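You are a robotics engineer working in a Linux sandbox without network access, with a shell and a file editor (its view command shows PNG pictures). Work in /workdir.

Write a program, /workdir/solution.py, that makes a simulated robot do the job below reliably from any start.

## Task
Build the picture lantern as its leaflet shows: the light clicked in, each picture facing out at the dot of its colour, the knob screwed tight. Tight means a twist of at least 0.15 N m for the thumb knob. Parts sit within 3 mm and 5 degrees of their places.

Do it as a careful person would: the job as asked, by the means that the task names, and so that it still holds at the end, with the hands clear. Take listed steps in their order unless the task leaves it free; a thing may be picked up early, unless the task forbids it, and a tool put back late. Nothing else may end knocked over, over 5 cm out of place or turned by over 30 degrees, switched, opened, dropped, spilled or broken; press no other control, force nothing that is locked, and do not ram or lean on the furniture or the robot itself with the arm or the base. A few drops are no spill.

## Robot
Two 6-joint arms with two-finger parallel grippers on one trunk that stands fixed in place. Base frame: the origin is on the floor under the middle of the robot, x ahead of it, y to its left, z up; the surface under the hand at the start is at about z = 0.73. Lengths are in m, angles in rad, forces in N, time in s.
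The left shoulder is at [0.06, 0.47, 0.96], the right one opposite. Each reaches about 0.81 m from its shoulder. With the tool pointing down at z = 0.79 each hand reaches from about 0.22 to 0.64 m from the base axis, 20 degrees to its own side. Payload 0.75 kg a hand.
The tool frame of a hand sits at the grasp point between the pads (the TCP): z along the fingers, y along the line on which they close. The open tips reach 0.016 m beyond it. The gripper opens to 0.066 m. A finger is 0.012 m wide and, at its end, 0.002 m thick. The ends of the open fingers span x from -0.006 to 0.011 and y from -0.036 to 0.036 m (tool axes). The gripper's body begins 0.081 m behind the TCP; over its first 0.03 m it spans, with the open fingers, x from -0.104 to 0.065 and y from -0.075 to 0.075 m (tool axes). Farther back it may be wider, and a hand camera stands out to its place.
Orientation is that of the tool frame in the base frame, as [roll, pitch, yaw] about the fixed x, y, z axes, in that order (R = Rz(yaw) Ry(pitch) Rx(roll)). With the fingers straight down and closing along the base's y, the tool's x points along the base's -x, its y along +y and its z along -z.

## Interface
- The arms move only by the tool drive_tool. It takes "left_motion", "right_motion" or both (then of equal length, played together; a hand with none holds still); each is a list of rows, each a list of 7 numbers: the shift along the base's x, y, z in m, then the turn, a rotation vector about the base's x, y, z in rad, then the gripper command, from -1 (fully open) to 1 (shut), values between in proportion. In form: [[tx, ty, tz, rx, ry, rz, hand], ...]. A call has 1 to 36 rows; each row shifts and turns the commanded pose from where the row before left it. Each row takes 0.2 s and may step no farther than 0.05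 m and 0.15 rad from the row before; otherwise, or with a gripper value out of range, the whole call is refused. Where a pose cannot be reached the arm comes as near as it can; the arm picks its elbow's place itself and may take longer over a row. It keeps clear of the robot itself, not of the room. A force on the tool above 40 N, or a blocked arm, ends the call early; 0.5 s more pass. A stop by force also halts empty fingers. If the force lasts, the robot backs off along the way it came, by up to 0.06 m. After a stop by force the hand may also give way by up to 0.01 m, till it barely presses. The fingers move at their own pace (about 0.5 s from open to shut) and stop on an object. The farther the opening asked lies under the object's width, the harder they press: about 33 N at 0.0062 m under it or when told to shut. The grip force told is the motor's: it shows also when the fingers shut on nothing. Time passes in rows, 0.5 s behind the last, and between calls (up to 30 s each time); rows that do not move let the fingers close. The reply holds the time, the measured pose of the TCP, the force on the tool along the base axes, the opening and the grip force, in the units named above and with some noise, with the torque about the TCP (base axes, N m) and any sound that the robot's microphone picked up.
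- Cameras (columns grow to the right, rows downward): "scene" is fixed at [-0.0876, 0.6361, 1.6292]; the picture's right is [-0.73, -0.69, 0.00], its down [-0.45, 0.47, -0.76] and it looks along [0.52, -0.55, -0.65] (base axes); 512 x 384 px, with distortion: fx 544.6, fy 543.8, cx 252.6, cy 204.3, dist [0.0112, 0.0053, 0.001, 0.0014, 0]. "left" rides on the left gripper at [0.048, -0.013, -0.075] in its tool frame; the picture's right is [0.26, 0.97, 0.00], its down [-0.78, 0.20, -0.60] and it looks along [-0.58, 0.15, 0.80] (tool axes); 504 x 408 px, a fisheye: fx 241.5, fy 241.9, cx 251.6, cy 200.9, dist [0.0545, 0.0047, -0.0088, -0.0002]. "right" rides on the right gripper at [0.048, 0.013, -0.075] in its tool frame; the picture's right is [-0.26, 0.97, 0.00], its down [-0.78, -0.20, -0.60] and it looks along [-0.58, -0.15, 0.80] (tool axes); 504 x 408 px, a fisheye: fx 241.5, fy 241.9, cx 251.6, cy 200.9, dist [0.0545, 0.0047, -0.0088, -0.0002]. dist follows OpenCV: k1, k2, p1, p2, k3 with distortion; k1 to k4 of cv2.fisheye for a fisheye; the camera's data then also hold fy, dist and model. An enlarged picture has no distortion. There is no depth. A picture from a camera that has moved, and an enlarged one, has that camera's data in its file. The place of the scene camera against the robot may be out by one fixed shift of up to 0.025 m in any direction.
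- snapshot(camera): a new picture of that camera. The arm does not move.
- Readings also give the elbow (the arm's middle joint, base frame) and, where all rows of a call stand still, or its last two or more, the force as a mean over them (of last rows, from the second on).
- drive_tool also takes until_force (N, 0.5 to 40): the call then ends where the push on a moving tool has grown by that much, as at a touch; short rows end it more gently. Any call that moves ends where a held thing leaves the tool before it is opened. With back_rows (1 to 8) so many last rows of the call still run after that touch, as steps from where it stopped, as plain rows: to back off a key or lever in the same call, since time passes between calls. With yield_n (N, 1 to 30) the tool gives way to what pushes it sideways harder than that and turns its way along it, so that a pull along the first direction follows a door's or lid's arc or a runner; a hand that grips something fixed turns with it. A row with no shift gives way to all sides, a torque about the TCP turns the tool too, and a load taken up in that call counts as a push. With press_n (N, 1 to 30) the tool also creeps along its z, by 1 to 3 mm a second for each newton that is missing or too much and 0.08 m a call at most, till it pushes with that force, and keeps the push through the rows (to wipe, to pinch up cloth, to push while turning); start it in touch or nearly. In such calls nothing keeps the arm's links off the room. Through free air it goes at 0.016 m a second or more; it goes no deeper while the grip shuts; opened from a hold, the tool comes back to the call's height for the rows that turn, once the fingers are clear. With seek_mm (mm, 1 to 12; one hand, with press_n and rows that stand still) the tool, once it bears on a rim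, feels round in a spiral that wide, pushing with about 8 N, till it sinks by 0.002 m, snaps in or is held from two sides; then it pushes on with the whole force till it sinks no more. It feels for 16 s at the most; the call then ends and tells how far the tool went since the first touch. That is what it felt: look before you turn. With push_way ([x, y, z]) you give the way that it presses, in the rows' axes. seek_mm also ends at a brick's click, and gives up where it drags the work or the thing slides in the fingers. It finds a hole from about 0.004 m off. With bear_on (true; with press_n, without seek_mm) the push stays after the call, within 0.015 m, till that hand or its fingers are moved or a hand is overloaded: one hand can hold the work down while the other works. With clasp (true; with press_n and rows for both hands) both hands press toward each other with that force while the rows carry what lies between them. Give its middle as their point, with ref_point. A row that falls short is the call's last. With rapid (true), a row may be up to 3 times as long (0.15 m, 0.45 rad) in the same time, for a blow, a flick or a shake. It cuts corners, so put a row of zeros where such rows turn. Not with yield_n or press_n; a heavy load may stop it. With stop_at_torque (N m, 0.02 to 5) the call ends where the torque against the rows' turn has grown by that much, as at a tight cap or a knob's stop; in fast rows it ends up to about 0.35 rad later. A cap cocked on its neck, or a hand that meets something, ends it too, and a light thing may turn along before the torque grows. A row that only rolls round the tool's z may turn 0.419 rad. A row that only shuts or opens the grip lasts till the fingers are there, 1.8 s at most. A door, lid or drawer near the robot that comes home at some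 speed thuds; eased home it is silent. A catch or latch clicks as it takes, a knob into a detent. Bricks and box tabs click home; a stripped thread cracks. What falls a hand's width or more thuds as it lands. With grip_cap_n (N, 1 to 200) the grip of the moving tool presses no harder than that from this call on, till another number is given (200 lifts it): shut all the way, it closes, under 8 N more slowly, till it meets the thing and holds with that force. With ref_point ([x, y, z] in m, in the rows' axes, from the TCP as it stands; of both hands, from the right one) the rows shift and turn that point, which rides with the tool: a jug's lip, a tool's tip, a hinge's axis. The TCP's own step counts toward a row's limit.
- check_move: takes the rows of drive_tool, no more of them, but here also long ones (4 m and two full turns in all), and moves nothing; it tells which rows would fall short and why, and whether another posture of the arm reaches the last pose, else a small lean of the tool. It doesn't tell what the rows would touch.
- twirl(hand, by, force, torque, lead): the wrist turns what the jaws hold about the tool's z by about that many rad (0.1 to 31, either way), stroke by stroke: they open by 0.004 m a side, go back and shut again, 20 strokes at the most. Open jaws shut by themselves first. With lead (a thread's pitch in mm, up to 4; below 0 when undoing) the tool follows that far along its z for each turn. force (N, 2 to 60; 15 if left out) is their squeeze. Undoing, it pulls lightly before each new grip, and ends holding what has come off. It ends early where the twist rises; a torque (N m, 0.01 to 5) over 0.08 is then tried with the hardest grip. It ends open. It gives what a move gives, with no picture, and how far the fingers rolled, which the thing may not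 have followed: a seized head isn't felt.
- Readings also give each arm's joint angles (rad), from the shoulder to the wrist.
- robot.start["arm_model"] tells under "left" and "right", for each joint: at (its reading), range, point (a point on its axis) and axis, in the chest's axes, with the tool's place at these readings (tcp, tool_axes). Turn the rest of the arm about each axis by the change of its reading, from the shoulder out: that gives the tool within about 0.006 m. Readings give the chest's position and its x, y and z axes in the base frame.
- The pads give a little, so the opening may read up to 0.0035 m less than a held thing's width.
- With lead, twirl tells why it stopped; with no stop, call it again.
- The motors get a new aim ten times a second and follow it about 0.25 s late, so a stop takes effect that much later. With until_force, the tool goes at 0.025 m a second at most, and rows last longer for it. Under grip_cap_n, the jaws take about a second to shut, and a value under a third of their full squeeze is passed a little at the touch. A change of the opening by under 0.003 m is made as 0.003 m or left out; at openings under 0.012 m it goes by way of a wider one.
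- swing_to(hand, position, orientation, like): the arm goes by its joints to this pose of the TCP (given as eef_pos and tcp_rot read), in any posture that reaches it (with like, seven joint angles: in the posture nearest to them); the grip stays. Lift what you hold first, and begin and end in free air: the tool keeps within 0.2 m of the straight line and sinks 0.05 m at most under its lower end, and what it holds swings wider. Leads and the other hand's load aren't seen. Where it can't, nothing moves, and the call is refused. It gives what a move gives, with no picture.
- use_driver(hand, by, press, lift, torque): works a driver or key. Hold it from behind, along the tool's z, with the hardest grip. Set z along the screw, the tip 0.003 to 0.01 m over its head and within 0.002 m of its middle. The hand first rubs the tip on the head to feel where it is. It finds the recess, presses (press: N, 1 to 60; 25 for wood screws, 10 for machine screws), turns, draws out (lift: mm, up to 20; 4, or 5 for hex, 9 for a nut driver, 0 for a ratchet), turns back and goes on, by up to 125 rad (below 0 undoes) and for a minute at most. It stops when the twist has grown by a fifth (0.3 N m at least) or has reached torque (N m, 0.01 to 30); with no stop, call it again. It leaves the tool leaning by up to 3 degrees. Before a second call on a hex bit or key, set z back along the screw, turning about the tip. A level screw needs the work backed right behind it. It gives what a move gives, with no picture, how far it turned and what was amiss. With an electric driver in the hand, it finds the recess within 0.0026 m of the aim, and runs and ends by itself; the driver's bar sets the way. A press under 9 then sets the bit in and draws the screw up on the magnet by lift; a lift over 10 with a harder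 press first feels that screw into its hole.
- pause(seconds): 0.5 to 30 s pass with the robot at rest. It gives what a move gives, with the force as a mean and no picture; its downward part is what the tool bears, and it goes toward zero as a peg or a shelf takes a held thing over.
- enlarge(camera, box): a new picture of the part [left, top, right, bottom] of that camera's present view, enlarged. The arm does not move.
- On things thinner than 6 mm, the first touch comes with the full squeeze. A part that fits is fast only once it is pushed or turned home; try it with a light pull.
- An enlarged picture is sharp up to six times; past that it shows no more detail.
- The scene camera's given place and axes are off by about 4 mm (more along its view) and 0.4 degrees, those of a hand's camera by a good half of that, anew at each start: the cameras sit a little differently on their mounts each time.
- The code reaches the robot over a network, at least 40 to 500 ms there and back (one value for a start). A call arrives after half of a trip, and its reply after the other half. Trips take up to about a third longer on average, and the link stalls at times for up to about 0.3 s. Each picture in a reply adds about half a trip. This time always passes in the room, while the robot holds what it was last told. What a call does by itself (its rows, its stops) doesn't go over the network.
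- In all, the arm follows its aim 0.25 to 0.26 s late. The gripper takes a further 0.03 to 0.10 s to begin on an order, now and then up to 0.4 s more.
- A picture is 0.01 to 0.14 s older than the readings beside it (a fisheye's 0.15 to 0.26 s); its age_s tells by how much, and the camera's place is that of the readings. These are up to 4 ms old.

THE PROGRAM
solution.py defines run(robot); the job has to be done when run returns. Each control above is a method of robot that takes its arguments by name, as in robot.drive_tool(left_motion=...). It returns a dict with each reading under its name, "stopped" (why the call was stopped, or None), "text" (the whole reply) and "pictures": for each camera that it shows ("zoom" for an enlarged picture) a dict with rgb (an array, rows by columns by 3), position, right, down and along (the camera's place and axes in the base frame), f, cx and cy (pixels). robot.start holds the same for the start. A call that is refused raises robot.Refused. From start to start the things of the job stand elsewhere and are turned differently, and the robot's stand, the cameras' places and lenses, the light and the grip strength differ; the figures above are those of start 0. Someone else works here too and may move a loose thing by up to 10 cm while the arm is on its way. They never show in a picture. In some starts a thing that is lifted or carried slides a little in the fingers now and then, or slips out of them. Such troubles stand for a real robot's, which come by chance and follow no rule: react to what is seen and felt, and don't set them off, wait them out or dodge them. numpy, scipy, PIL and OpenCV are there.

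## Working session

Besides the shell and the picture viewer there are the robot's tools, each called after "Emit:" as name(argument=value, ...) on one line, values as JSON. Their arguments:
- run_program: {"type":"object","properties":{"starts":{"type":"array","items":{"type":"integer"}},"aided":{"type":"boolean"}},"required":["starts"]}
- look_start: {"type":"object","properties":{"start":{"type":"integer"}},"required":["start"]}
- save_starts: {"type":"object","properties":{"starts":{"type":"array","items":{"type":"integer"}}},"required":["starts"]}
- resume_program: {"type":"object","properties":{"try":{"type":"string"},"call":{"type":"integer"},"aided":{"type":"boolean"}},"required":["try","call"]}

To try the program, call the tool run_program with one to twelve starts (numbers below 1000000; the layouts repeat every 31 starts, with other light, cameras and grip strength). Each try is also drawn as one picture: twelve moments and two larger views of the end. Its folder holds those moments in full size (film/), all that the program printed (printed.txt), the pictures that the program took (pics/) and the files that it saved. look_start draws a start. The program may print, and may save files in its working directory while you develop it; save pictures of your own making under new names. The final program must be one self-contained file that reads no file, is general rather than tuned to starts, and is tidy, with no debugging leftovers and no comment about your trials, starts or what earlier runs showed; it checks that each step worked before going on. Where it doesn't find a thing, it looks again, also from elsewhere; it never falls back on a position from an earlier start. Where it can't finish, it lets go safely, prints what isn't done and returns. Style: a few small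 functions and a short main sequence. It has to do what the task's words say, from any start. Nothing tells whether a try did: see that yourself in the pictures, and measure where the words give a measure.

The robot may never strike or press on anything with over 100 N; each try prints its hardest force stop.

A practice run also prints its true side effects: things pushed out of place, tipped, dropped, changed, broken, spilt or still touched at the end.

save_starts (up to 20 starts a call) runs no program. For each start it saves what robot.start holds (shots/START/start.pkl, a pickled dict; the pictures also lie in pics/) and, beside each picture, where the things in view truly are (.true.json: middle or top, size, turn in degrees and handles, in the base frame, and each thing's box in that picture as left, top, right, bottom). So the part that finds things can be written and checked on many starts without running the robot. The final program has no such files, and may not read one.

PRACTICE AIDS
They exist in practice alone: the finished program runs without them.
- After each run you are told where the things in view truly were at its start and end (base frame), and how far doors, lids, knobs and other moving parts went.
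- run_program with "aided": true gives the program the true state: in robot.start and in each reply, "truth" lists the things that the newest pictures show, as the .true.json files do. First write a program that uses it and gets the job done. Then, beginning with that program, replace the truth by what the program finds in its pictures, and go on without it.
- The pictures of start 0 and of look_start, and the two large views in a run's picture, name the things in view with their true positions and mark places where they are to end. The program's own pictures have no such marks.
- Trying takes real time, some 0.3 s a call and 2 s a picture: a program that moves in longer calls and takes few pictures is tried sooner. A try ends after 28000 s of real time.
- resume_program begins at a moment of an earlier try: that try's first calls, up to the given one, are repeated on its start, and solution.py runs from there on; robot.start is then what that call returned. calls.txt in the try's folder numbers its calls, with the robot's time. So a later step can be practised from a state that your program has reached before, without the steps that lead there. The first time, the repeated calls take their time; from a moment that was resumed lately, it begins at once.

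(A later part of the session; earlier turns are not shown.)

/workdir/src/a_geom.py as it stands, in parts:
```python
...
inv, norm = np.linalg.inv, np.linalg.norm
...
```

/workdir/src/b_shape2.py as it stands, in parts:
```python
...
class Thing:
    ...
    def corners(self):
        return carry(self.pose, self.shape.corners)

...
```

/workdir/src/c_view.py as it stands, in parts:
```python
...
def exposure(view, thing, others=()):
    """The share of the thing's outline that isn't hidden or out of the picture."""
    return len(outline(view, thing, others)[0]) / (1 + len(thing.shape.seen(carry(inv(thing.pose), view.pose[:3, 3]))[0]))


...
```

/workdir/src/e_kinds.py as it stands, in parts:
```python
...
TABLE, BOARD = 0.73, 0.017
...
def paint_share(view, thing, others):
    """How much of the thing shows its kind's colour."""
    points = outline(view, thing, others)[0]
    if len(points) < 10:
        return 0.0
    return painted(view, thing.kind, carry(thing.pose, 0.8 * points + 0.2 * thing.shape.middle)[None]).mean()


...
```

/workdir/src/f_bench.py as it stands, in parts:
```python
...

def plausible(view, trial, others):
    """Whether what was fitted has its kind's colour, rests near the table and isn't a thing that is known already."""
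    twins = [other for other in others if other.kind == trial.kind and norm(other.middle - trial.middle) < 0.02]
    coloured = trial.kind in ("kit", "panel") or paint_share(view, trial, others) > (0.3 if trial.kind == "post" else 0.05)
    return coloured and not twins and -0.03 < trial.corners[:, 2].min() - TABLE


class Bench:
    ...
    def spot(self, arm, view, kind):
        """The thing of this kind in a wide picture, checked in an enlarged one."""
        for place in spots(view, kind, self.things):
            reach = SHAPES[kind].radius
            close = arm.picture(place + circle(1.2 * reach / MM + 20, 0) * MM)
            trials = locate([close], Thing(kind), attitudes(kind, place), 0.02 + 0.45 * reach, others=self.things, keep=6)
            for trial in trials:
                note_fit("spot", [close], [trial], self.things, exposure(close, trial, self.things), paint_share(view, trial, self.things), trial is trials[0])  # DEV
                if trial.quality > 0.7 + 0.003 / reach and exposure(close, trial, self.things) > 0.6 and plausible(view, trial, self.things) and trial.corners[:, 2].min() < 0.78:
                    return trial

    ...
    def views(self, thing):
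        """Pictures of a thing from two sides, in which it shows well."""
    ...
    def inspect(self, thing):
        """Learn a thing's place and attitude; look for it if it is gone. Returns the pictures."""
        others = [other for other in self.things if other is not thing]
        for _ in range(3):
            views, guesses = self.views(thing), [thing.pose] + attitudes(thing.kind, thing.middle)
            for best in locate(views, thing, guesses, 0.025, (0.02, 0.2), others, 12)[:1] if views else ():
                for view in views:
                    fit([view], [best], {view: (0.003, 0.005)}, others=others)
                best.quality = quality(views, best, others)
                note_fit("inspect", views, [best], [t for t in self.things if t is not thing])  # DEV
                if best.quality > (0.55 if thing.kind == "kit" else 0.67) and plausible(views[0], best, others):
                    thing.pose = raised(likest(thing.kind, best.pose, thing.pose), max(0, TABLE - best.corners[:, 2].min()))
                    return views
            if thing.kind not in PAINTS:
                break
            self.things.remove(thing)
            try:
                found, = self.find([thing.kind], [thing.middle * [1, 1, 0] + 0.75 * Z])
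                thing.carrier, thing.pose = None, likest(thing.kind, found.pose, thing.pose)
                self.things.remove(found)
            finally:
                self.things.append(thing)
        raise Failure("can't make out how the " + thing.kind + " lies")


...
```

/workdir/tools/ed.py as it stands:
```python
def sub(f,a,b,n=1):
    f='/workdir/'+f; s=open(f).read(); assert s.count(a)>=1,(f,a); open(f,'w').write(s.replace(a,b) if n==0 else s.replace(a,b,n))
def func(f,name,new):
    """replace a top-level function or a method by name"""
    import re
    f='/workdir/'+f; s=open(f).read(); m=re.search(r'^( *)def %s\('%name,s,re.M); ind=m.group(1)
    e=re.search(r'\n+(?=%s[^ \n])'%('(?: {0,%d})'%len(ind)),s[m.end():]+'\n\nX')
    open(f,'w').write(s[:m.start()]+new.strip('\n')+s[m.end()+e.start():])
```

```bash
cd /workdir; cat src/h_zknob.py src/i_steps.py src/j_main.py
```

```text
# ---------------------------------------------------------------- screwing the knob

ROOF_TOP, STROKE = 0.034, 2.6
TIGHT, AMPLE = 0.2, 0.27


def start_knob(bench, knob, roof):
    """Set the knob on the stud and give it a first turn."""
    arm, place = fetch(bench, knob, seat_pose("knob"), 0)
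    mouth = bring(bench, arm, place)
    enter(bench, arm, place, mouth)
    observe(bench, arm, knob, mouth)
    miss = offset(bench, knob, place)
    log("on stud", miss * 1e3)  # DEV
    if miss[2] > depth(knob) or norm(miss[:2]) > 0.003:
        raise Failure("the knob misses the stud")
    knob.attach(roof)
    bench.worker, arm.held = arm, None
    arm.roll(STROKE - arm.q[5], knob.middle)
    let_go(arm, "knob")


def gauge(bench, knob, roof):
    """How much of the roof shows under the knob's rim, and how far the roof is twisted on the base."""
    arm, base = bench.worker, Thing("base", bench.base.pose)
    refit(bench, arm, roof, 0.006, turns=(0, 0.1, -0.1, -0.2))
    view = bench.partner(arm).picture(np.r_[knob.corners, base.corners])
    view.pose, view.blockers = bench.mismatch @ view.pose, view.blockers + [arm.hand]
    others = [thing for thing in bench.things if thing is not bench.base]
    fit([view], [roof], {view: (0.004, 0.01)}, (20, 20, 12, 6, 3, 2), others)
    fit([view], [base], {base: (0.004, 0.04)}, (20, 20, 12, 6, 3, 2), others)
    sides = bearing(carry(inv(roof.pose), view.pose[:3, 3])) + np.r_[-0.8:-0.35:4j, 0.35:0.8:4j]
    rim = (0.0136 * spin(Z, sides) @ X)[:, None] + np.outer(ROOF_TOP + np.arange(-1, 11, 0.1) * MM, Z)
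    gap = (np.median((tints(view, carry(roof.pose, rim))[..., 0] < -0.2).sum(1)) * 0.1 - 1) * MM
    knob.local, twist = pose((ROOF_TOP + max(gap, 0)) * Z), between(likest("base", base.pose, roof.pose), roof.pose)[5]
    note_fit("gauge", [view], [roof, knob, base], others, "gap", gap * 1e3, "twist", twist * 1e3, told(arm))  # DEV
    if gap > 0.0098:
        knob.attach(None)
        raise Failure("the knob isn't on the stud")
    return gap, twist


def knob_grip(arm, knob):
    """The tool pose, rolled as the hand is now, that has the middle of the pads on the knob's rim."""
    facing = likest("knob", knob.pose, arm.pose @ turned(np.pi * X))
    return facing @ pose(0.007 * Z, rot(np.pi * X) @ rot(-PADS[0] / (TOOL + PADS[2]) * Y)) @ pose(-PADS)


def back_off(bench, knob, roof, roll):
    """Let the knob go, roll the hand back over it and look."""
    arm = bench.worker
    arm.open(0.066)
    arm.settle(raised(knob_grip(arm, knob), 0.032), 0.006)
    arm.roll(roll - arm.q[5], arm.pads)
    return gauge(bench, knob, roof)


def clasp(arm, knob, force, lowest):
    """Take the knob by its rim, so that the fingertips stay clear of the roof."""
    grip = knob_grip(arm, knob)
    for _ in range(6):
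        arm.open(0.066)
        arm.settle(raised(grip, 0.004), 0.002, arm.pads)
        arm.settle(grip, 0.001, arm.pads)
        arm.relax()
        arm.open(0, force)
        arm.relax()
        at = carry(inv(knob.pose), arm.pads)
        log("clasp", at * 1e3, arm.width * 1e3)  # DEV
        if holds(arm, "knob") and lowest < at[2] < 0.0105 and norm(at[:2]) < 0.003:
            return
    raise Failure("can't get a good grip on the knob")


def stroke(bench, knob, roof):
    """Turn the knob as far as the wrist goes, in a grip too light to strain the lantern; returns the gap before."""
    arm, gap = bench.worker, back_off(bench, knob, roof, -STROKE)[0]
    clasp(arm, knob, 6, 0.003)
    with contextlib.suppress(Failure):
        arm.roll(STROKE - arm.q[5], arm.pads, 0.14 if gap > 0.002 else 0.075, stop_at_torque=0.08)
    log("stroke", arm.q[5], arm.twist, carry(inv(knob.pose), arm.pads) * 1e3)  # DEV
    return gap


def nudge(arm):
    """Roll the hand a little further; returns the torque that it takes."""
    arm.roll(0.035, arm.pads)
    return arm.twist


def tighten(bench, knob, roof):
    """Bear down on the knob, which steadies the lantern, and turn it in small steps; tells whether it got tight."""
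    arm, twists, most = bench.worker, [0, 0], 0
    back_off(bench, knob, roof, -1)
    idle = np.mean([nudge(arm) for _ in range(5)])
    clasp(arm, knob, 200, 0.0065)
    arm.press(arm.pads, 7)
    for count in range(38):
        twists.append(nudge(arm) - idle)
        most = max(most, np.mean(twists[-3:]))
        if most > AMPLE or carry(inv(knob.pose), arm.pads)[2] < 0.0015 or count > 8 and np.mean(twists[-4:]) < 0.055:
            break
    log("tight ", "idle", idle, (np.array(twists) * 100).round(), carry(inv(knob.pose), arm.pads) * 1e3)  # DEV
    bench.partner(arm).picture(np.r_[knob.corners, bench.base.corners]), log("loaded", told(arm))  # DEV
    arm.relax()
    return most > TIGHT and back_off(bench, knob, roof, 0)[0] < 0.0015


def straighten(bench, knob, roof):
    """Turn back, in a light grip, what the lantern's top has been twisted by."""
    arm = bench.worker
    for _ in range(4):
        twist = back_off(bench, knob, roof, 0)[1]
        if abs(twist) < 0.06:
            return
        clasp(arm, knob, 6, 0.003)
        arm.roll(twist + 0.02, arm.pads, 0.03)
    raise Failure("the roof stays twisted")


# ---------------------------------------------------------------- the steps of the job

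RACK_NEAR = np.array([0.51, 0.34])


def survey_base(bench):
    """Find the rack and the base, and calibrate both arms."""
    bench.things = []
    for arm in bench.arms:
        bench.travel(arm, pose([0.34, 0.5 * arm.shoulder[1], 0.95], pointing(0, -0.1)))
        fit_mount(arm)
    bench.rack, bench.base = bench.find(["kit", "base"])
    if not calibrate(bench, bench.base):
        raise Failure("the views of the base don't agree")


def survey_parts(bench):
    """Find all other parts, and tell the panels apart by their colours."""
    rack = bench.rack
    bench.things = [bench.base, rack] + [Thing(kind, T, rack) for kind, T in IN_RACK]
    rack.kind, rack.shape = "rack", SHAPES["rack"]
    views, panels = survey_rack(bench), bench.all("panel")
    face = np.array(list(itertools.product([2], range(-32, 33, 4), range(16, 82, 4)))) * MM
    bench.panels = dict(zip(colour_names([shade(views, carry(panel.pose, face), bench.things) for panel in panels]), panels))
    *_, tray = bench.find(["roof", "plate", "light", "globe", "knob", "tray"], [(0.57, -0.33, 0.75), (0.38, -0.14, 0.75)])
    with contextlib.suppress(Failure):
        bench.inspect(tray)
    bench.rack_home = rack.pose


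def survey_rack(bench):
    """Find the rack's pose anew, and what still stands in it. Returns the pictures."""
    rack = bench.rack
    parts = [thing for thing in bench.things if thing.carrier is rack]
    kit = Thing("kit", rack.pose, shape=functools.reduce(lambda shape, part: shape.add(part.shape, part.local), parts, Shape().add(rack.shape)))
    things, bench.things = bench.things, [thing for thing in bench.things if thing not in (rack, *parts)] + [kit]
    try:
        views = bench.inspect(kit)
    finally:
        rack.pose, bench.things = kit.pose, things
    log("rack parts", [round(quality(views, part, things), 2) for part in parts])  # DEV
    for part in parts:
        if quality(views, part, things) < 0.25:
            part.attach(None)
    return views


def fetch_base(bench):
    """Slide the base to where both arms reach it from above, clearing the way first."""
    base = bench.base
    start = base.pose[:3, 3]
    corner, end = np.array([min(start[0], 0.38), *start[1:]]), np.array([*WORKPLACE[:2], start[2]])
    bench.reserved = np.r_[np.linspace(start, corner, 4), [end]]
    for thing in [thing for thing in bench.things if thing.kind in ("globe", "knob", "light")]:
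        distances = norm((thing.middle - bench.reserved)[:, :2], axis=1)
        if distances.min() < 0.14 or distances[-1] < 0.17:
            bench.inspect(thing)
            set_aside(bench, thing)
    haul(bench, base, base, [pose(point, base.pose[:3, :3]) for point in bench.reserved[1:]])
    bench.reserved = [WORKPLACE]
    bench.inspect(base)


def fit_light(bench):
    """Seat the light and press on it, harder and harder, till it clicks in."""
    light, = bench.all("light")
    arm, place = fetch(bench, light, seat_pose("light"), 30)
    seat(bench, arm, place, 0.009)
    top = carry(light.pose, 0.033 * Z)
    poke(bench, arm, top)
    with contextlib.suppress(Failure):
        for force in range(4, 30, 3):
            arm.press(top, force)
            log("press", force, (carry(arm.pose, [0.002, 0, 0.016]) - top) * 1e3, clicked(arm))  # DEV
            if clicked(arm):
                break
    slack = 0.005 if clicked(arm) else 0.002
    arm.slide(raised(arm.pose, 0.04), learn=False)
    arm.open(0.066)
    confirm(bench, arm, light, place, slack)


def clicked(arm):
    return "snap" in arm.reply["text"] or "click" in arm.reply["text"]


def fit_part(bench, kind, side=0, most_lean=180):
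    """Seat the next part of this kind; one that has left the rack comes first."""
    part = min((part for part in bench.all(kind) if part.carrier is not bench.base), key=lambda part: part.carrier is bench.rack)
    seat(bench, *fetch(bench, part, seat_pose(kind, side), most_lean), 0.0025)


def pull_rack(bench):
    """Slide the rack, by a post, to where the far panels can be gripped from above."""
    rack = bench.rack
    if norm(rack.pose[:2, 3] - RACK_NEAR) > 0.02:
        haul(bench, rack, [post for post in bench.all("post") if post.carrier is rack][-2], [pose([*RACK_NEAR, rack.pose[2, 3]], rack.pose[:3, :3])])
        survey_rack(bench)


def return_rack(bench):
    """Slide the rack back, by the last panel."""
    rack = bench.rack
    goal = nudged(bench.rack_home, np.r_[0.02 * unit(rack.middle - bench.rack_home[:3, 3]) * [1, 1, 0], 0, 0, 0])
    for last in [thing for thing in bench.things if thing.carrier is rack][:1]:
        haul(bench, rack, last, [pose([*goal[:2, 3], rack.pose[2, 3]], rack.pose[:3, :3])])
        survey_rack(bench)
    if norm((rack.pose - bench.rack_home)[:2, 3]) > 0.04:
        raise Failure("the rack isn't back in its place")


def fit_panel(bench, colours):
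    """Slide in the farthest of these panels that is left, its picture facing the dot of its colour."""
    colour = max((colour for colour in colours if bench.panels[colour].carrier is not bench.base),
                 key=lambda colour: (bench.panels[colour].carrier is not bench.rack, bench.panels[colour].middle[0]))
    panel = bench.panels[colour]
    if not any(arm.held for arm in bench.arms):
        views = bench.inspect(bench.base)
        dots = [carry(bench.base.pose @ turned(side * np.pi / 2 * Z), circle(4, 26, (63, 0)) * MM) for side in range(4)]
        bench.dots = colour_names([shade(views, dot, bench.things) for dot in dots])
        log("dots", bench.dots, [shade(views, dot, bench.things) for dot in dots])  # DEV
    arm, place = fetch(bench, panel, seat_pose("panel", bench.dots.index(colour)), 40)
    seat(bench, arm, place, 0.0025)


def fit_knob(bench):
    """Set the knob on the stud and screw it tight."""
    (knob,), (roof,) = bench.all("knob"), bench.all("roof")
    if knob.carrier is not roof:
        start_knob(bench, knob, roof)
    arm, grip = bench.worker, knob_grip(bench.worker, knob)
    post_watcher(bench, bench.partner(arm), knob.middle, alike("knob", grip, 12))
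    bench.travel(arm, raised(grip, 0.04))
    bench.mismatch = np.eye(4)
    observe(bench, arm, roof, knob.middle)
    if not any(stroke(bench, knob, roof) < 0.0018 and tighten(bench, knob, roof) for _ in range(12)):
        raise Failure("the knob doesn't get tight")
    straighten(bench, knob, roof)


# ---------------------------------------------------------------- the job

def lift_hands(bench):
    """Lift both hands clear, and forget a part that has left the fingers."""
    for arm in bench.arms:
        with contextlib.suppress(Failure):
            if arm.held and not holds(arm, arm.held.kind):
                arm.held.attach(None)
                arm.held = None
            if not arm.held:
                arm.open(min(arm.width + 0.012, 0.066))
            arm.slide(raised(arm.pose, np.clip(0.97 - arm.pose[2, 3], 0, 0.12)), learn=False)


def insist(bench, step):
    """Do a step; after a mishap, clear up, look at the rack again and try anew. Tells whether it worked."""
    for attempt in range(5):
        bench.margin = 0.004 if attempt < 2 else 0
        try:
            if attempt and bench.panels and not any(arm.held for arm in bench.arms) and any(part.carrier is bench.rack for part in bench.things):
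                survey_rack(bench)
            step(bench)
            return True
        except Exception as trouble:
            print("trouble:", trouble)
            log("RETRY", repr(trouble), "" if isinstance(trouble, Failure) else __import__("traceback").format_exc())  # DEV
            lift_hands(bench)
    return False


def withdraw(bench):
    """Lay down whatever is still held, and take both hands away."""
    for arm in bench.arms:
        with contextlib.suppress(Failure):
            if thing := arm.held:
                spot = free_spots(bench, thing)[0]
                put(bench, arm, nudged(thing.pose, np.r_[(spot - thing.middle)[:2], TABLE - thing.corners[:, 2].min(), 0, 0, 0]))
            arm.open(0.066)
            bench.travel(arm, arm.home)


STEPS = [
    ("finding the base", survey_base),
    ("finding the parts", survey_parts),
    ("base", fetch_base),
    ("light", fit_light),
    ("globe", functools.partial(fit_part, kind="globe", most_lean=30)),
    ("drawing the rack near", pull_rack),
    *[(f"post {side + 1}", functools.partial(fit_part, kind="post", side=side)) for side in range(4)],
    *[(f"panel {number}", functools.partial(fit_panel, colours=("purple", "green"))) for number in (1, 2)],
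    ("panel 3", functools.partial(fit_panel, colours=("orange", "blue"))),
    ("putting the rack back", return_rack),
    ("panel 4", functools.partial(fit_panel, colours=("orange", "blue"))),
    ("ceiling plate", functools.partial(fit_part, kind="plate")),
    ("roof", functools.partial(fit_part, kind="roof")),
    ("knob", fit_knob),
]


def run(robot):
    bench, undone = Bench(robot), []
    for index, (name, step) in enumerate(STEPS):
        if not insist(bench, step):
            undone += [name] if step is return_rack else [later for later, _ in STEPS[index:]]
            if step is not return_rack:
                break
    withdraw(bench)
    print("not done: " + ", ".join(undone) if undone else "the lantern is built")
```

```bash
cd /workdir; python3 - <<'E'
import sys; sys.path.insert(0,'tools')
from ed import *
func('src/f_bench.py','plausible','''def plausible(trial, others):
    """Whether what was fitted lies on the table, not under it, and isn't a thing that is known already."""
    twins = [other for other in others if other.kind == trial.kind and norm(other.middle - trial.middle) < 0.02]
    return not twins and trial.corners[:, 2].min() > TABLE - 0.03


def coloured(view, trial, others):
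    """Whether what was fitted has its kind's colour."""
    return trial.kind == "kit" or paint_share(view, trial, others) > (0.3 if trial.kind == "post" else 0.05)
''')
sub('src/f_bench.py','''                if trial.quality > 0.7 + 0.003 / reach and exposure(close, trial, self.things) > 0.6 and plausible(view, trial, self.things) and trial.corners[:, 2].min() < 0.78:
                    return trial''','''                clear = trial.quality > 0.7 + 0.003 / reach and exposure(close, trial, self.things) > 0.6
                if clear and plausible(trial, self.things) and coloured(view, trial, self.things) and trial.corners[:, 2].min() < 0.78:
                    return trial''')
sub('src/f_bench.py','''                if best.quality > (0.55 if thing.kind == "kit" else 0.67) and plausible(views[0], best, others):''','''                clear = best.quality > (0.55 if thing.kind == "kit" else 0.67) and plausible(best, others)
                if clear and (thing.kind != "post" or any(coloured(view, best, others) for view in views)):''')
E
sed -n 1,20p src/f_bench.py; cat tools/b.sh; bash tools/b.sh; timeout 550 python3 tools/mock.py 1 14 2>&1 | tail -12
```

```text
# ---------------------------------------------------------------- the bench: finding things and getting about

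def plausible(trial, others):
    """Whether what was fitted lies on the table, not under it, and isn't a thing that is known already."""
    twins = [other for other in others if other.kind == trial.kind and norm(other.middle - trial.middle) < 0.02]
    return not twins and trial.corners[:, 2].min() > TABLE - 0.03


def coloured(view, trial, others):
    """Whether what was fitted has its kind's colour."""
    return trial.kind == "kit" or paint_share(view, trial, others) > (0.3 if trial.kind == "post" else 0.05)


class Bench:
    """The two arms and all things that have been found."""

    def __init__(self, robot):
        self.arms = self.left, self.right = Arm(robot, "left"), Arm(robot, "right")
#!/bin/bash
# b.sh [last step] : dev build; a resumed run finds its checkpoint by the time
cd /workdir; echo "" > tmp/r.py
[ -n "$1" ] && echo "TODO=TODO[:[n for n,_ in TODO].index('$1')+1]" >> tmp/r.py
python3 tools/build.py dev/t3.py tmp/r.py
start 1: done
   calls 591 pics 223 t 1064 cpu 11
start 14: trouble: the knob doesn't get tight
trouble: the knob doesn't get tight
trouble: the knob doesn't get tight
trouble: the knob doesn't get tight
trouble: the knob doesn't get tight
FAILED in knob Failure('gave up')
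   calls 1296 pics 362 t 2847 cpu 30
```

Emit:
run_program(starts=[1,2,4,5,13,14,19,6,7,9,10,11])

```text
start 1: the program ran to its end; ended at 1793 s after 1152 calls; force stops 0; side effects: none; picture: runs/039_start1/film.png
truly, at the start (base frame, m): lantern base middle [0.571, 0.111, 0.743], turned -93.0 degrees; corner post middle [0.49, 0.425, 0.79], turned -90.0 degrees; corner post middle [0.49, 0.365, 0.79], turned -90.0 degrees; corner post middle [0.49, 0.305, 0.79], turned -90.0 degrees; corner post middle [0.49, 0.245, 0.79], turned -90.0 degrees; blue picture panel middle [0.632, 0.395, 0.779], turned -90.0 degrees; orange picture panel middle [0.56, 0.395, 0.779], turned -90.0 degrees; green picture panel middle [0.56, 0.275, 0.779], turned -90.0 degrees; purple picture panel middle [0.632, 0.275, 0.779], turned -90.0 degrees; light globe middle [0.416, -0.163, 0.751], turned 178.0 degrees; ceiling plate middle [0.602, -0.134, 0.772], turned -90.0 degrees; lantern roof middle [0.654, -0.344, 0.764], turned -56.0 degrees; light module middle [0.493, -0.3, 0.752], turned -180.0 degrees; thumb knob middle [0.457, 0.048, 0.739], turned 165.0 degrees; lantern roof board middle [0.562, -0.21, 0.738], turned -90.0 degrees; lantern wall board middle [0.56, 0.335, 0.738], turned -90.0 degrees
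truly, at the end (base frame, m): lantern base middle [0.297, 0.027, 0.743], turned -93.0 degrees; corner post middle [0.341, -0.021, 0.799], turned 177.0 degrees; corner post middle [0.249, -0.017, 0.799], turned 177.0 degrees; corner post middle [0.253, 0.075, 0.799], turned 177.0 degrees; corner post middle [0.345, 0.071, 0.799], turned 178.0 degrees; blue picture panel middle [0.251, 0.03, 0.8], turned -92.0 degrees; orange picture panel middle [0.294, -0.019, 0.8], turned -3.0 degrees; green picture panel middle [0.343, 0.024, 0.8], turned 87.0 degrees; purple picture panel middle [0.299, 0.073, 0.8], turned 177.0 degrees; light globe middle [0.296, 0.027, 0.792], turned -149.0 degrees; ceiling plate middle [0.297, 0.027, 0.871], turned -2.0 degrees; lantern roof middle [0.297, 0.027, 0.871], turned -5.0 degrees; light module middle [0.297, 0.027, 0.761], turned -128.0 degrees; thumb knob middle [0.297, 0.027, 0.897], turned -100.0 degrees; lantern wall board middle [0.537, 0.338, 0.738], turned -89.0 degrees; yellow t-shirt middle [0.434, -0.678, 0.768], its own corners (two of the hem, then the upper outer ends) [[0.419, -0.698, 0.735], [0.427, -0.647, 0.736], [0.398, -0.594, 0.735], [0.485, -0.724, 0.735]], the middle of its top edge [0.43, -0.652, 0.804], 18% lying open
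done

start 2: the program ran to its end; ended at 2132 s after 1200 calls; force stops 0; side effects: none; picture: runs/039_start2/film.png
truly, at the start (base frame, m): lantern base middle [0.504, 0.027, 0.743], turned 151.0 degrees; corner post middle [0.49, 0.375, 0.79], turned -90.0 degrees; corner post middle [0.49, 0.315, 0.79], turned -90.0 degrees; corner post middle [0.49, 0.255, 0.79], turned -90.0 degrees; corner post middle [0.49, 0.195, 0.79], turned -90.0 degrees; blue picture panel middle [0.633, 0.345, 0.779], turned -90.0 degrees; orange picture panel middle [0.56, 0.345, 0.779], turned -90.0 degrees; green picture panel middle [0.56, 0.225, 0.779], turned -90.0 degrees; purple picture panel middle [0.633, 0.225, 0.779], turned -90.0 degrees; light globe middle [0.429, -0.156, 0.751], turned -13.0 degrees; ceiling plate middle [0.6, -0.17, 0.772], turned -90.0 degrees; lantern roof middle [0.678, -0.329, 0.763], turned -54.0 degrees; light module middle [0.489, -0.414, 0.747], turned -72.0 degrees; thumb knob middle [0.432, -0.236, 0.739], turned -173.0 degrees; lantern roof board middle [0.56, -0.245, 0.738], turned -90.0 degrees; lantern wall board middle [0.56, 0.285, 0.738], turned -90.0 degrees
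truly, at the end (base frame, m): lantern base middle [0.298, 0.029, 0.743], turned 153.0 degrees; corner post middle [0.36, 0.048, 0.799], turned -117.0 degrees; corner post middle [0.317, -0.033, 0.799], turned -117.0 degrees; corner post middle [0.236, 0.01, 0.799], turned -118.0 degrees; corner post middle [0.279, 0.091, 0.799], turned -117.0 degrees; blue picture panel middle [0.32, 0.07, 0.8], turned 152.0 degrees; orange picture panel middle [0.257, 0.05, 0.8], turned -118.0 degrees; green picture panel middle [0.276, -0.011, 0.8], turned -28.0 degrees; purple picture panel middle [0.339, 0.008, 0.8], turned 62.0 degrees; light globe middle [0.298, 0.029, 0.791], turned 46.0 degrees; ceiling plate middle [0.298, 0.029, 0.871], turned -29.0 degrees; lantern roof middle [0.298, 0.029, 0.871], turned 60.0 degrees; light module middle [0.298, 0.029, 0.761], turned -81.0 degrees; thumb knob middle [0.298, 0.029, 0.897], turned 32.0 degrees; lantern wall board middle [0.545, 0.306, 0.738], turned -96.0 degrees; lantern roof board middle [0.56, -0.245, 0.738], turned -90.0 degrees
trouble: the roof isn't where it was
done

start 4: the program ran to its end; ended at 1743 s after 985 calls; force stops 0; side effects: none; picture: runs/039_start4/film.png
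truly, at the start (base frame, m): lantern base middle [0.52, 0.032, 0.743], turned 4.0 degrees; corner post middle [0.484, 0.367, 0.79], turned -88.0 degrees; corner post middle [0.486, 0.307, 0.79], turned -88.0 degrees; corner post middle [0.489, 0.247, 0.79], turned -88.0 degrees; corner post middle [0.491, 0.187, 0.79], turned -88.0 degrees; blue picture panel middle [0.628, 0.342, 0.779], turned -88.0 degrees; orange picture panel middle [0.555, 0.34, 0.779], turned -88.0 degrees; green picture panel middle [0.56, 0.22, 0.779], turned -88.0 degrees; purple picture panel middle [0.632, 0.223, 0.779], turned -88.0 degrees; light globe middle [0.32, -0.051, 0.75], turned 73.0 degrees; ceiling plate middle [0.594, -0.161, 0.772], turned -89.0 degrees; lantern roof middle [0.646, -0.368, 0.764], turned -104.0 degrees; light module middle [0.449, -0.414, 0.747], turned 171.0 degrees; thumb knob middle [0.494, -0.181, 0.756], turned -123.0 degrees; lantern roof board middle [0.556, -0.237, 0.738], turned -89.0 degrees
truly, at the end (base frame, m): lantern base middle [0.288, 0.033, 0.743], turned 5.0 degrees; corner post middle [0.338, -0.009, 0.799], turned -174.0 degrees; corner post middle [0.246, -0.017, 0.799], turned -175.0 degrees; corner post middle [0.238, 0.075, 0.799], turned -175.0 degrees; corner post middle [0.33, 0.083, 0.799], turned -175.0 degrees; blue picture panel middle [0.292, -0.013, 0.8], turned 5.0 degrees; orange picture panel middle [0.333, 0.037, 0.8], turned 95.0 degrees; green picture panel middle [0.284, 0.079, 0.8], turned -175.0 degrees; purple picture panel middle [0.242, 0.03, 0.8], turned -86.0 degrees; light globe middle [0.287, 0.033, 0.792], turned -108.0 degrees; ceiling plate middle [0.288, 0.033, 0.871], turned 5.0 degrees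; lantern roof middle [0.289, 0.033, 0.871], turned 5.0 degrees; light module middle [0.288, 0.033, 0.761], turned -159.0 degrees; thumb knob middle [0.494, -0.181, 0.756], turned -123.0 degrees; lantern wall board middle [0.542, 0.3, 0.738], turned -95.0 degrees; lantern roof board middle [0.556, -0.237, 0.738], turned -89.0 degrees
trouble: the panel doesn't go in
trouble: can't reach the knob
trouble: can't reach the knob
trouble: can't reach the knob
trouble: can't reach the knob
trouble: can't reach the knob
FAILED in knob Failure('gave up')

start 5: the program ran to its end; ended at 1787 s after 1152 calls; force stops 0; side effects: none; picture: runs/039_start5/film.png
truly, at the start (base frame, m): lantern base middle [0.551, 0.058, 0.743], turned 81.0 degrees; corner post middle [0.49, 0.375, 0.79], turned -90.0 degrees; corner post middle [0.49, 0.315, 0.79], turned -90.0 degrees; corner post middle [0.49, 0.255, 0.79], turned -90.0 degrees; corner post middle [0.49, 0.195, 0.79], turned -90.0 degrees; blue picture panel middle [0.633, 0.345, 0.779], turned -90.0 degrees; orange picture panel middle [0.56, 0.345, 0.779], turned -90.0 degrees; green picture panel middle [0.56, 0.225, 0.779], turned -90.0 degrees; purple picture panel middle [0.633, 0.225, 0.779], turned -90.0 degrees; light globe middle [0.313, -0.232, 0.75], turned -69.0 degrees; ceiling plate middle [0.6, -0.17, 0.772], turned -90.0 degrees; lantern roof middle [0.605, -0.406, 0.761], turned -78.0 degrees; light module middle [0.49, -0.335, 0.752], turned 180.0 degrees; thumb knob middle [0.422, -0.117, 0.739], turned -47.0 degrees; lantern roof board middle [0.56, -0.245, 0.738], turned -90.0 degrees
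truly, at the end (base frame, m): lantern base middle [0.292, 0.027, 0.743], turned 82.0 degrees; corner post middle [0.331, -0.026, 0.799], turned 172.0 degrees; corner post middle [0.24, -0.012, 0.799], turned 172.0 degrees; corner post middle [0.254, 0.079, 0.799], turned 172.0 degrees; corner post middle [0.345, 0.065, 0.799], turned 172.0 degrees; blue picture panel middle [0.338, 0.019, 0.8], turned 82.0 degrees; orange picture panel middle [0.3, 0.072, 0.8], turned 172.0 degrees; green picture panel middle [0.246, 0.033, 0.8], turned -99.0 degrees; purple picture panel middle [0.285, -0.02, 0.8], turned -9.0 degrees; light globe middle [0.291, 0.026, 0.791], turned 10.0 degrees; ceiling plate middle [0.293, 0.026, 0.871], turned -8.0 degrees; lantern roof middle [0.293, 0.026, 0.871], turned 79.0 degrees; light module middle [0.292, 0.026, 0.761], turned -135.0 degrees; thumb knob middle [0.293, 0.026, 0.897], turned -53.0 degrees; lantern wall board middle [0.545, 0.303, 0.738], turned -96.0 degrees; lantern roof board middle [0.56, -0.245, 0.738], turned -90.0 degrees
done

start 13: the program ran to its end; ended at 2163 s after 1280 calls; force stops 0; side effects: none; picture: runs/039_start13/film.png
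truly, at the start (base frame, m): lantern base middle [0.59, 0.046, 0.743], turned 92.0 degrees; corner post middle [0.49, 0.375, 0.79], turned -90.0 degrees; corner post middle [0.49, 0.315, 0.79], turned -90.0 degrees; corner post middle [0.49, 0.255, 0.79], turned -90.0 degrees; corner post middle [0.49, 0.195, 0.79], turned -90.0 degrees; blue picture panel middle [0.633, 0.345, 0.779], turned -90.0 degrees; orange picture panel middle [0.56, 0.345, 0.779], turned -90.0 degrees; green picture panel middle [0.56, 0.225, 0.779], turned -90.0 degrees; purple picture panel middle [0.633, 0.225, 0.779], turned -90.0 degrees; light globe middle [0.292, -0.222, 0.749], turned 85.0 degrees; ceiling plate middle [0.591, -0.175, 0.772], turned -89.0 degrees; lantern roof middle [0.652, -0.402, 0.762], turned 67.0 degrees; light module middle [0.484, -0.342, 0.752], turned -179.0 degrees; thumb knob middle [0.433, -0.056, 0.739], turned 135.0 degrees; lantern wall board middle [0.56, 0.285, 0.738], turned -90.0 degrees; lantern roof board middle [0.553, -0.251, 0.738], turned -89.0 degrees
truly, at the end (base frame, m): lantern base middle [0.296, 0.026, 0.743], turned 94.0 degrees; corner post middle [0.345, -0.017, 0.799], turned -176.0 degrees; corner post middle [0.253, -0.023, 0.799], turned -176.0 degrees; corner post middle [0.248, 0.069, 0.799], turned -177.0 degrees; corner post middle [0.34, 0.074, 0.799], turned -176.0 degrees; blue picture panel middle [0.342, 0.028, 0.8], turned 93.0 degrees; orange picture panel middle [0.293, 0.071, 0.8], turned -177.0 degrees; green picture panel middle [0.25, 0.023, 0.8], turned -87.0 degrees; purple picture panel middle [0.3, -0.02, 0.8], turned 3.0 degrees; light globe middle [0.296, 0.026, 0.791], turned -69.0 degrees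; ceiling plate middle [0.296, 0.026, 0.871], turned 3.0 degrees; lantern roof middle [0.297, 0.026, 0.871], turned -179.0 degrees; light module middle [0.296, 0.026, 0.761], turned -138.0 degrees; thumb knob middle [0.296, 0.026, 0.897], turned -123.0 degrees; lantern wall board middle [0.546, 0.304, 0.738], turned -96.0 degrees; lantern roof board middle [0.553, -0.251, 0.738], turned -89.0 degrees
trouble: can't reach the light
trouble: can't reach the light
done

start 14: the program ran to its end; ended at 1284 s after 946 calls; force stops 7, the hardest at 48 N; side effects: none; picture: runs/039_start14/film.png
truly, at the start (base frame, m): lantern base middle [0.598, 0.037, 0.743], turned 159.0 degrees; corner post middle [0.49, 0.375, 0.79], turned -90.0 degrees; corner post middle [0.49, 0.315, 0.79], turned -90.0 degrees; corner post middle [0.49, 0.255, 0.79], turned -90.0 degrees; corner post middle [0.49, 0.195, 0.79], turned -90.0 degrees; blue picture panel middle [0.633, 0.345, 0.779], turned -90.0 degrees; orange picture panel middle [0.56, 0.345, 0.779], turned -90.0 degrees; green picture panel middle [0.56, 0.225, 0.779], turned -90.0 degrees; purple picture panel middle [0.633, 0.225, 0.779], turned -90.0 degrees; light globe middle [0.439, -0.037, 0.751], turned -116.0 degrees; ceiling plate middle [0.626, -0.167, 0.772], turned -6.0 degrees; lantern roof middle [0.638, -0.376, 0.764], turned 8.0 degrees; light module middle [0.511, -0.415, 0.747], turned 82.0 degrees; thumb knob middle [0.41, -0.119, 0.739], turned -89.0 degrees; lantern wall board middle [0.56, 0.285, 0.738], turned -90.0 degrees; lantern roof board middle [0.561, -0.233, 0.738], turned -92.0 degrees
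truly, at the end (base frame, m): lantern base middle [0.287, 0.136, 0.743], turned 127.0 degrees; corner post middle [0.435, 0.071, 0.739], turned -104.0 degrees; corner post middle [0.373, -0.104, 0.739], turned -110.0 degrees; corner post middle [0.222, 0.145, 0.799], turned 127.0 degrees; corner post middle [0.296, 0.2, 0.799], turned -143.0 degrees; blue picture panel middle [0.325, 0.161, 0.8], turned 127.0 degrees; orange picture panel middle [0.259, 0.172, 0.8], turned -144.0 degrees; green picture panel middle [0.34, 0.042, 0.748], turned 38.0 degrees; purple picture panel middle [0.403, 0.025, 0.731], turned 80.0 degrees; light globe middle [0.286, 0.136, 0.791], turned 169.0 degrees; ceiling plate middle [0.625, -0.167, 0.772], turned -6.0 degrees; lantern roof middle [0.638, -0.376, 0.764], turned 8.0 degrees; light module middle [0.287, 0.136, 0.761], turned 79.0 degrees; thumb knob middle [0.374, -0.157, 0.739], turned -43.0 degrees; lantern wall board middle [0.545, 0.305, 0.738], turned -99.0 degrees; lantern roof board middle [0.561, -0.233, 0.738], turned -92.0 degrees
trouble: stopped in row 9 (right hand): the arm was blocked (hand on something outside); the commanded pose is now the measured one
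trouble: stopped in row 3 (right hand): the force on the tool passed its limit at 48 N (the readings are from after the stop); the commanded pose is now the measured one
trouble: stopped in row 3 (right hand): the arm was blocked (hand on something outside); the commanded pose is now the measured one
trouble: stopped in row 17 (right hand): the force on the tool passed its limit at 43 N (the readings are from after the stop); the commanded pose is now the measured one
trouble: stopped in row 4 (right hand): the force on the tool passed its limit at 41 N (the readings are from after the stop); the commanded pose is now the measured one
trouble: stopped in row 3 (right hand): the force on the tool passed its limit at 43 N (the readings are from after the stop); the commanded pose is now the measured one
trouble: stopped in row 4 (right hand): the force on the tool passed its limit at 45 N (the readings are from after the stop); the commanded pose is now the measured one
trouble: stopped in row 3 (right hand): the force on the tool passed its limit at 47 N (the readings are from after the stop); the commanded pose is now the measured one
trouble: stopped in row 2 (right hand): the force on the tool passed its limit at 42 N (the readings are from after the stop); the commanded pose is now the measured one
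FAILED in plate Failure('gave up')

start 19: the program ran to its end; ended at 1776 s after 1249 calls; force stops 0; side effects: none; picture: runs/039_start19/film.png
truly, at the start (base frame, m): lantern base middle [0.568, 0.1, 0.743], turned -85.0 degrees; corner post middle [0.49, 0.475, 0.79], turned -90.0 degrees; corner post middle [0.49, 0.415, 0.79], turned -90.0 degrees; corner post middle [0.49, 0.355, 0.79], turned -90.0 degrees; corner post middle [0.49, 0.295, 0.79], turned -90.0 degrees; blue picture panel middle [0.633, 0.445, 0.779], turned -90.0 degrees; orange picture panel middle [0.56, 0.445, 0.779], turned -90.0 degrees; green picture panel middle [0.56, 0.325, 0.779], turned -90.0 degrees; purple picture panel middle [0.633, 0.325, 0.779], turned -90.0 degrees; light globe middle [0.461, -0.123, 0.768], turned -37.0 degrees; ceiling plate middle [0.6, -0.07, 0.772], turned -90.0 degrees; lantern roof middle [0.565, -0.276, 0.764], turned -67.0 degrees; light module middle [0.445, -0.314, 0.747], turned -76.0 degrees; thumb knob middle [0.414, 0.0, 0.739], turned -53.0 degrees; lantern wall board middle [0.56, 0.385, 0.738], turned -90.0 degrees; lantern roof board middle [0.56, -0.145, 0.738], turned -90.0 degrees
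truly, at the end (base frame, m): lantern base middle [0.294, 0.038, 0.743], turned -84.0 degrees; corner post middle [0.345, -0.003, 0.799], turned -174.0 degrees; corner post middle [0.253, -0.013, 0.799], turned -174.0 degrees; corner post middle [0.244, 0.079, 0.799], turned -174.0 degrees; corner post middle [0.336, 0.088, 0.799], turned -174.0 degrees; blue picture panel middle [0.249, 0.033, 0.8], turned -84.0 degrees; orange picture panel middle [0.3, -0.008, 0.8], turned 6.0 degrees; green picture panel middle [0.34, 0.042, 0.8], turned 96.0 degrees; purple picture panel middle [0.29, 0.084, 0.8], turned -174.0 degrees; light globe middle [0.295, 0.038, 0.791], turned -14.0 degrees; ceiling plate middle [0.295, 0.038, 0.871], turned 6.0 degrees; lantern roof middle [0.295, 0.038, 0.871], turned 4.0 degrees; light module middle [0.295, 0.038, 0.761], turned -38.0 degrees; thumb knob middle [0.295, 0.038, 0.897], turned 83.0 degrees; yellow t-shirt middle [0.434, -0.628, 0.768], its own corners (two of the hem, then the upper outer ends) [[0.418, -0.648, 0.735], [0.427, -0.597, 0.736], [0.398, -0.544, 0.735], [0.485, -0.674, 0.735]], the middle of its top edge [0.43, -0.602, 0.804], 18% lying open; press basket middle [0.43, -0.62, 0.757], turned -90.0 degrees
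done

start 6: the program ran to its end; ended at 1775 s after 1264 calls; force stops 0; side effects: none; picture: runs/039_start6/film.png
truly, at the start (base frame, m): lantern base middle [0.49, 0.024, 0.743], turned -64.0 degrees; corner post middle [0.49, 0.375, 0.79], turned -90.0 degrees; corner post middle [0.49, 0.315, 0.79], turned -90.0 degrees; corner post middle [0.49, 0.255, 0.79], turned -90.0 degrees; corner post middle [0.49, 0.195, 0.79], turned -90.0 degrees; blue picture panel middle [0.633, 0.345, 0.779], turned -90.0 degrees; orange picture panel middle [0.56, 0.345, 0.779], turned -90.0 degrees; green picture panel middle [0.56, 0.225, 0.779], turned -90.0 degrees; purple picture panel middle [0.633, 0.225, 0.779], turned -90.0 degrees; light globe middle [0.423, -0.257, 0.751], turned -148.0 degrees; ceiling plate middle [0.618, -0.174, 0.772], turned -107.0 degrees; lantern roof middle [0.643, -0.406, 0.761], turned -97.0 degrees; light module middle [0.49, -0.335, 0.752], turned 180.0 degrees; thumb knob middle [0.429, -0.172, 0.739], turned 7.0 degrees; lantern roof board middle [0.56, -0.245, 0.738], turned -90.0 degrees
truly, at the end (base frame, m): lantern base middle [0.293, 0.035, 0.743], turned -62.0 degrees; corner post middle [0.356, 0.016, 0.799], turned -152.0 degrees; corner post middle [0.274, -0.027, 0.799], turned -152.0 degrees; corner post middle [0.231, 0.054, 0.799], turned -152.0 degrees; corner post middle [0.313, 0.097, 0.799], turned -152.0 degrees; blue picture panel middle [0.252, 0.014, 0.8], turned -63.0 degrees; orange picture panel middle [0.315, -0.006, 0.8], turned 27.0 degrees; green picture panel middle [0.334, 0.056, 0.8], turned 118.0 degrees; purple picture panel middle [0.272, 0.076, 0.8], turned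 -153.0 degrees; light globe middle [0.293, 0.036, 0.791], turned -113.0 degrees; ceiling plate middle [0.293, 0.035, 0.871], turned -62.0 degrees; lantern roof middle [0.293, 0.035, 0.871], turned -62.0 degrees; light module middle [0.293, 0.035, 0.761], turned -133.0 degrees; thumb knob middle [0.293, 0.035, 0.897], turned 58.0 degrees; lantern wall board middle [0.543, 0.304, 0.738], turned -96.0 degrees; lantern roof board middle [0.56, -0.245, 0.738], turned -90.0 degrees
done

start 7: the program ran to its end; ended at 1843 s after 1257 calls; force stops 0; side effects: none; picture: runs/039_start7/film.png
truly, at the start (base frame, m): lantern base middle [0.595, 0.115, 0.743], turned -99.0 degrees; corner post middle [0.49, 0.475, 0.79], turned -90.0 degrees; corner post middle [0.49, 0.415, 0.79], turned -90.0 degrees; corner post middle [0.49, 0.355, 0.79], turned -90.0 degrees; corner post middle [0.49, 0.295, 0.79], turned -90.0 degrees; blue picture panel middle [0.633, 0.445, 0.779], turned -90.0 degrees; orange picture panel middle [0.56, 0.445, 0.779], turned -90.0 degrees; green picture panel middle [0.56, 0.325, 0.779], turned -90.0 degrees; purple picture panel middle [0.633, 0.325, 0.779], turned -90.0 degrees; light globe middle [0.439, 0.034, 0.751], turned -63.0 degrees; ceiling plate middle [0.6, -0.07, 0.772], turned -90.0 degrees; lantern roof middle [0.625, -0.298, 0.763], turned -153.0 degrees; light module middle [0.49, -0.235, 0.752], turned 180.0 degrees; thumb knob middle [0.432, -0.076, 0.739], turned -167.0 degrees; lantern wall board middle [0.56, 0.385, 0.738], turned -90.0 degrees; lantern roof board middle [0.56, -0.145, 0.738], turned -90.0 degrees
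truly, at the end (base frame, m): lantern base middle [0.304, 0.036, 0.743], turned -96.0 degrees; corner post middle [0.355, 0.076, 0.799], turned 174.0 degrees; corner post middle [0.345, -0.015, 0.799], turned 174.0 degrees; corner post middle [0.254, -0.005, 0.799], turned 174.0 degrees; corner post middle [0.264, 0.087, 0.799], turned 174.0 degrees; blue picture panel middle [0.259, 0.04, 0.8], turned -97.0 degrees; orange picture panel middle [0.299, -0.01, 0.8], turned -7.0 degrees; green picture panel middle [0.35, 0.03, 0.8], turned 83.0 degrees; purple picture panel middle [0.31, 0.082, 0.8], turned 173.0 degrees; light globe middle [0.304, 0.035, 0.791], turned -102.0 degrees; ceiling plate middle [0.304, 0.036, 0.871], turned -7.0 degrees; lantern roof middle [0.304, 0.036, 0.871], turned -97.0 degrees; light module middle [0.304, 0.036, 0.76], turned -138.0 degrees; thumb knob middle [0.304, 0.036, 0.897], turned 28.0 degrees; yellow t-shirt middle [0.434, -0.628, 0.768], its own corners (two of the hem, then the upper outer ends) [[0.418, -0.648, 0.735], [0.427, -0.597, 0.736], [0.398, -0.544, 0.735], [0.485, -0.674, 0.735]], the middle of its top edge [0.43, -0.602, 0.804], 18% lying open; press basket middle [0.43, -0.62, 0.757], turned -90.0 degrees
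trouble: stopped in row 2 (right hand): the held thing left the tool; the commanded pose is now the measured one
done

start 9: the program ran to its end; ended at 378 s after 188 calls; force stops 0; side effects: none; picture: runs/039_start9/film.png
truly, at the start (base frame, m): lantern base middle [0.567, -0.052, 0.743], turned 91.0 degrees; corner post middle [0.49, 0.275, 0.79], turned -90.0 degrees; corner post middle [0.49, 0.215, 0.79], turned -90.0 degrees; corner post middle [0.49, 0.155, 0.79], turned -90.0 degrees; corner post middle [0.49, 0.095, 0.79], turned -90.0 degrees; blue picture panel middle [0.633, 0.245, 0.779], turned -90.0 degrees; orange picture panel middle [0.56, 0.245, 0.779], turned -90.0 degrees; green picture panel middle [0.56, 0.125, 0.779], turned -90.0 degrees; purple picture panel middle [0.633, 0.125, 0.779], turned -90.0 degrees; light globe middle [0.421, -0.265, 0.751], turned 49.0 degrees; ceiling plate middle [0.617, -0.275, 0.772], turned 145.0 degrees; lantern roof middle [0.653, -0.473, 0.764], turned 9.0 degrees; light module middle [0.494, -0.453, 0.752], turned -178.0 degrees; thumb knob middle [0.448, -0.106, 0.739], turned -26.0 degrees; lantern roof board middle [0.561, -0.361, 0.738], turned -88.0 degrees
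truly, at the end (base frame, m): lantern base middle [0.512, -0.04, 0.743], turned 93.0 degrees; corner post middle [0.49, 0.275, 0.79], turned -90.0 degrees; corner post middle [0.49, 0.215, 0.79], turned -90.0 degrees; corner post middle [0.49, 0.155, 0.79], turned -90.0 degrees; corner post middle [0.49, 0.095, 0.79], turned -90.0 degrees; blue picture panel middle [0.633, 0.245, 0.779], turned -90.0 degrees; orange picture panel middle [0.56, 0.245, 0.779], turned -90.0 degrees; green picture panel middle [0.56, 0.125, 0.779], turned -90.0 degrees; purple picture panel middle [0.633, 0.125, 0.779], turned -90.0 degrees; light globe middle [0.421, -0.265, 0.751], turned 49.0 degrees; ceiling plate middle [0.617, -0.275, 0.772], turned 145.0 degrees; lantern roof middle [0.653, -0.473, 0.764], turned 9.0 degrees; light module middle [0.494, -0.453, 0.752], turned -178.0 degrees; thumb knob middle [0.269, -0.216, 0.739], turned -20.0 degrees; lantern roof board middle [0.561, -0.361, 0.738], turned -88.0 degrees; lantern wall board middle [0.56, 0.185, 0.738], turned -90.0 degrees
trouble: the base isn't where it was
trouble: the base isn't where it was
trouble: the base isn't where it was
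trouble: the base isn't where it was
trouble: the base isn't where it was
FAILED in base Failure('gave up')

start 10: the program ran to its end; ended at 1703 s after 864 calls; force stops 0; side effects: none; picture: runs/039_start10/film.png
truly, at the start (base frame, m): lantern base middle [0.593, 0.096, 0.743], turned -97.0 degrees; corner post middle [0.54, 0.425, 0.79], turned -90.0 degrees; corner post middle [0.54, 0.365, 0.79], turned -90.0 degrees; corner post middle [0.54, 0.305, 0.79], turned -90.0 degrees; corner post middle [0.54, 0.245, 0.79], turned -90.0 degrees; blue picture panel middle [0.683, 0.395, 0.779], turned -90.0 degrees; orange picture panel middle [0.61, 0.395, 0.779], turned -90.0 degrees; green picture panel middle [0.61, 0.275, 0.779], turned -90.0 degrees; purple picture panel middle [0.683, 0.275, 0.779], turned -90.0 degrees; light globe middle [0.553, -0.192, 0.768], turned 101.0 degrees; ceiling plate middle [0.65, -0.12, 0.772], turned -90.0 degrees; lantern roof middle [0.73, -0.309, 0.762], turned 17.0 degrees; light module middle [0.517, -0.362, 0.747], turned -55.0 degrees; thumb knob middle [0.52, -0.129, 0.756], turned -88.0 degrees; lantern roof board middle [0.61, -0.195, 0.738], turned -90.0 degrees
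truly, at the end (base frame, m): lantern base middle [0.296, 0.037, 0.743], turned -96.0 degrees; corner post middle [0.337, -0.013, 0.799], turned 174.0 degrees; corner post middle [0.245, -0.003, 0.799], turned 174.0 degrees; corner post middle [0.255, 0.088, 0.799], turned 174.0 degrees; blue picture panel middle [0.25, 0.043, 0.8], turned -96.0 degrees; orange picture panel middle [0.291, -0.008, 0.8], turned -7.0 degrees; green picture panel middle [0.342, 0.033, 0.8], turned 84.0 degrees; purple picture panel middle [0.302, 0.083, 0.8], turned 174.0 degrees; light globe middle [0.296, 0.038, 0.791], turned 134.0 degrees; ceiling plate middle [0.296, 0.038, 0.871], turned -96.0 degrees; lantern roof middle [0.295, 0.039, 0.871], turned -6.0 degrees; light module middle [0.296, 0.037, 0.761], turned -44.0 degrees; thumb knob middle [0.52, -0.129, 0.756], turned -88.0 degrees; lantern wall board middle [0.584, 0.338, 0.738], turned -85.0 degrees; yellow t-shirt middle [0.484, -0.678, 0.768], its own corners (two of the hem, then the upper outer ends) [[0.468, -0.698, 0.735], [0.477, -0.647, 0.736], [0.448, -0.594, 0.735], [0.535, -0.724, 0.735]], the middle of its top edge [0.48, -0.652, 0.804], 18% lying open; press basket middle [0.48, -0.67, 0.757], turned -90.0 degrees
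trouble: can't reach the knob
trouble: can't reach the knob
trouble: can't reach the knob
trouble: can't reach the knob
trouble: can't reach the knob
FAILED in knob Failure('gave up')

start 11: the program ran to its end; ended at 675 s after 409 calls; force stops 0; side effects: none; picture: runs/039_start11/film.png
truly, at the start (base frame, m): lantern base middle [0.603, 0.12, 0.743], turned 166.0 degrees; corner post middle [0.49, 0.475, 0.79], turned -90.0 degrees; corner post middle [0.49, 0.415, 0.79], turned -90.0 degrees; corner post middle [0.49, 0.355, 0.79], turned -90.0 degrees; corner post middle [0.49, 0.295, 0.79], turned -90.0 degrees; blue picture panel middle [0.633, 0.445, 0.779], turned -90.0 degrees; orange picture panel middle [0.56, 0.445, 0.779], turned -90.0 degrees; green picture panel middle [0.56, 0.325, 0.779], turned -90.0 degrees; purple picture panel middle [0.633, 0.325, 0.779], turned -90.0 degrees; light globe middle [0.474, -0.149, 0.768], turned -101.0 degrees; ceiling plate middle [0.605, -0.066, 0.772], turned -91.0 degrees; lantern roof middle [0.65, -0.227, 0.764], turned -120.0 degrees; light module middle [0.497, -0.314, 0.747], turned -68.0 degrees; thumb knob middle [0.423, -0.096, 0.739], turned 156.0 degrees; lantern wall board middle [0.56, 0.385, 0.738], turned -90.0 degrees; lantern roof board middle [0.564, -0.14, 0.738], turned -91.0 degrees
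truly, at the end (base frame, m): lantern base middle [0.603, 0.12, 0.743], turned 166.0 degrees; corner post middle [0.49, 0.475, 0.79], turned -90.0 degrees; corner post middle [0.49, 0.415, 0.79], turned -90.0 degrees; corner post middle [0.49, 0.355, 0.79], turned -90.0 degrees; corner post middle [0.49, 0.295, 0.79], turned -90.0 degrees; blue picture panel middle [0.633, 0.445, 0.779], turned -90.0 degrees; orange picture panel middle [0.56, 0.445, 0.779], turned -90.0 degrees; green picture panel middle [0.56, 0.325, 0.779], turned -90.0 degrees; purple picture panel middle [0.633, 0.325, 0.779], turned -90.0 degrees; light globe middle [0.474, -0.149, 0.768], turned -101.0 degrees; ceiling plate middle [0.605, -0.066, 0.772], turned -91.0 degrees; lantern roof middle [0.65, -0.227, 0.764], turned -120.0 degrees; light module middle [0.497, -0.314, 0.747], turned -68.0 degrees; thumb knob middle [0.423, -0.096, 0.739], turned 156.0 degrees; yellow t-shirt middle [0.434, -0.628, 0.768], its own corners (two of the hem, then the upper outer ends) [[0.418, -0.648, 0.735], [0.427, -0.597, 0.736], [0.398, -0.544, 0.735], [0.485, -0.674, 0.735]], the middle of its top edge [0.43, -0.602, 0.804], 18% lying open; press basket middle [0.43, -0.62, 0.757], turned -90.0 degrees
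trouble: can't find the kit
trouble: can't find the kit
trouble: can't find the kit
trouble: can't find the kit
trouble: can't find the kit
FAILED in cal Failure('gave up')
```

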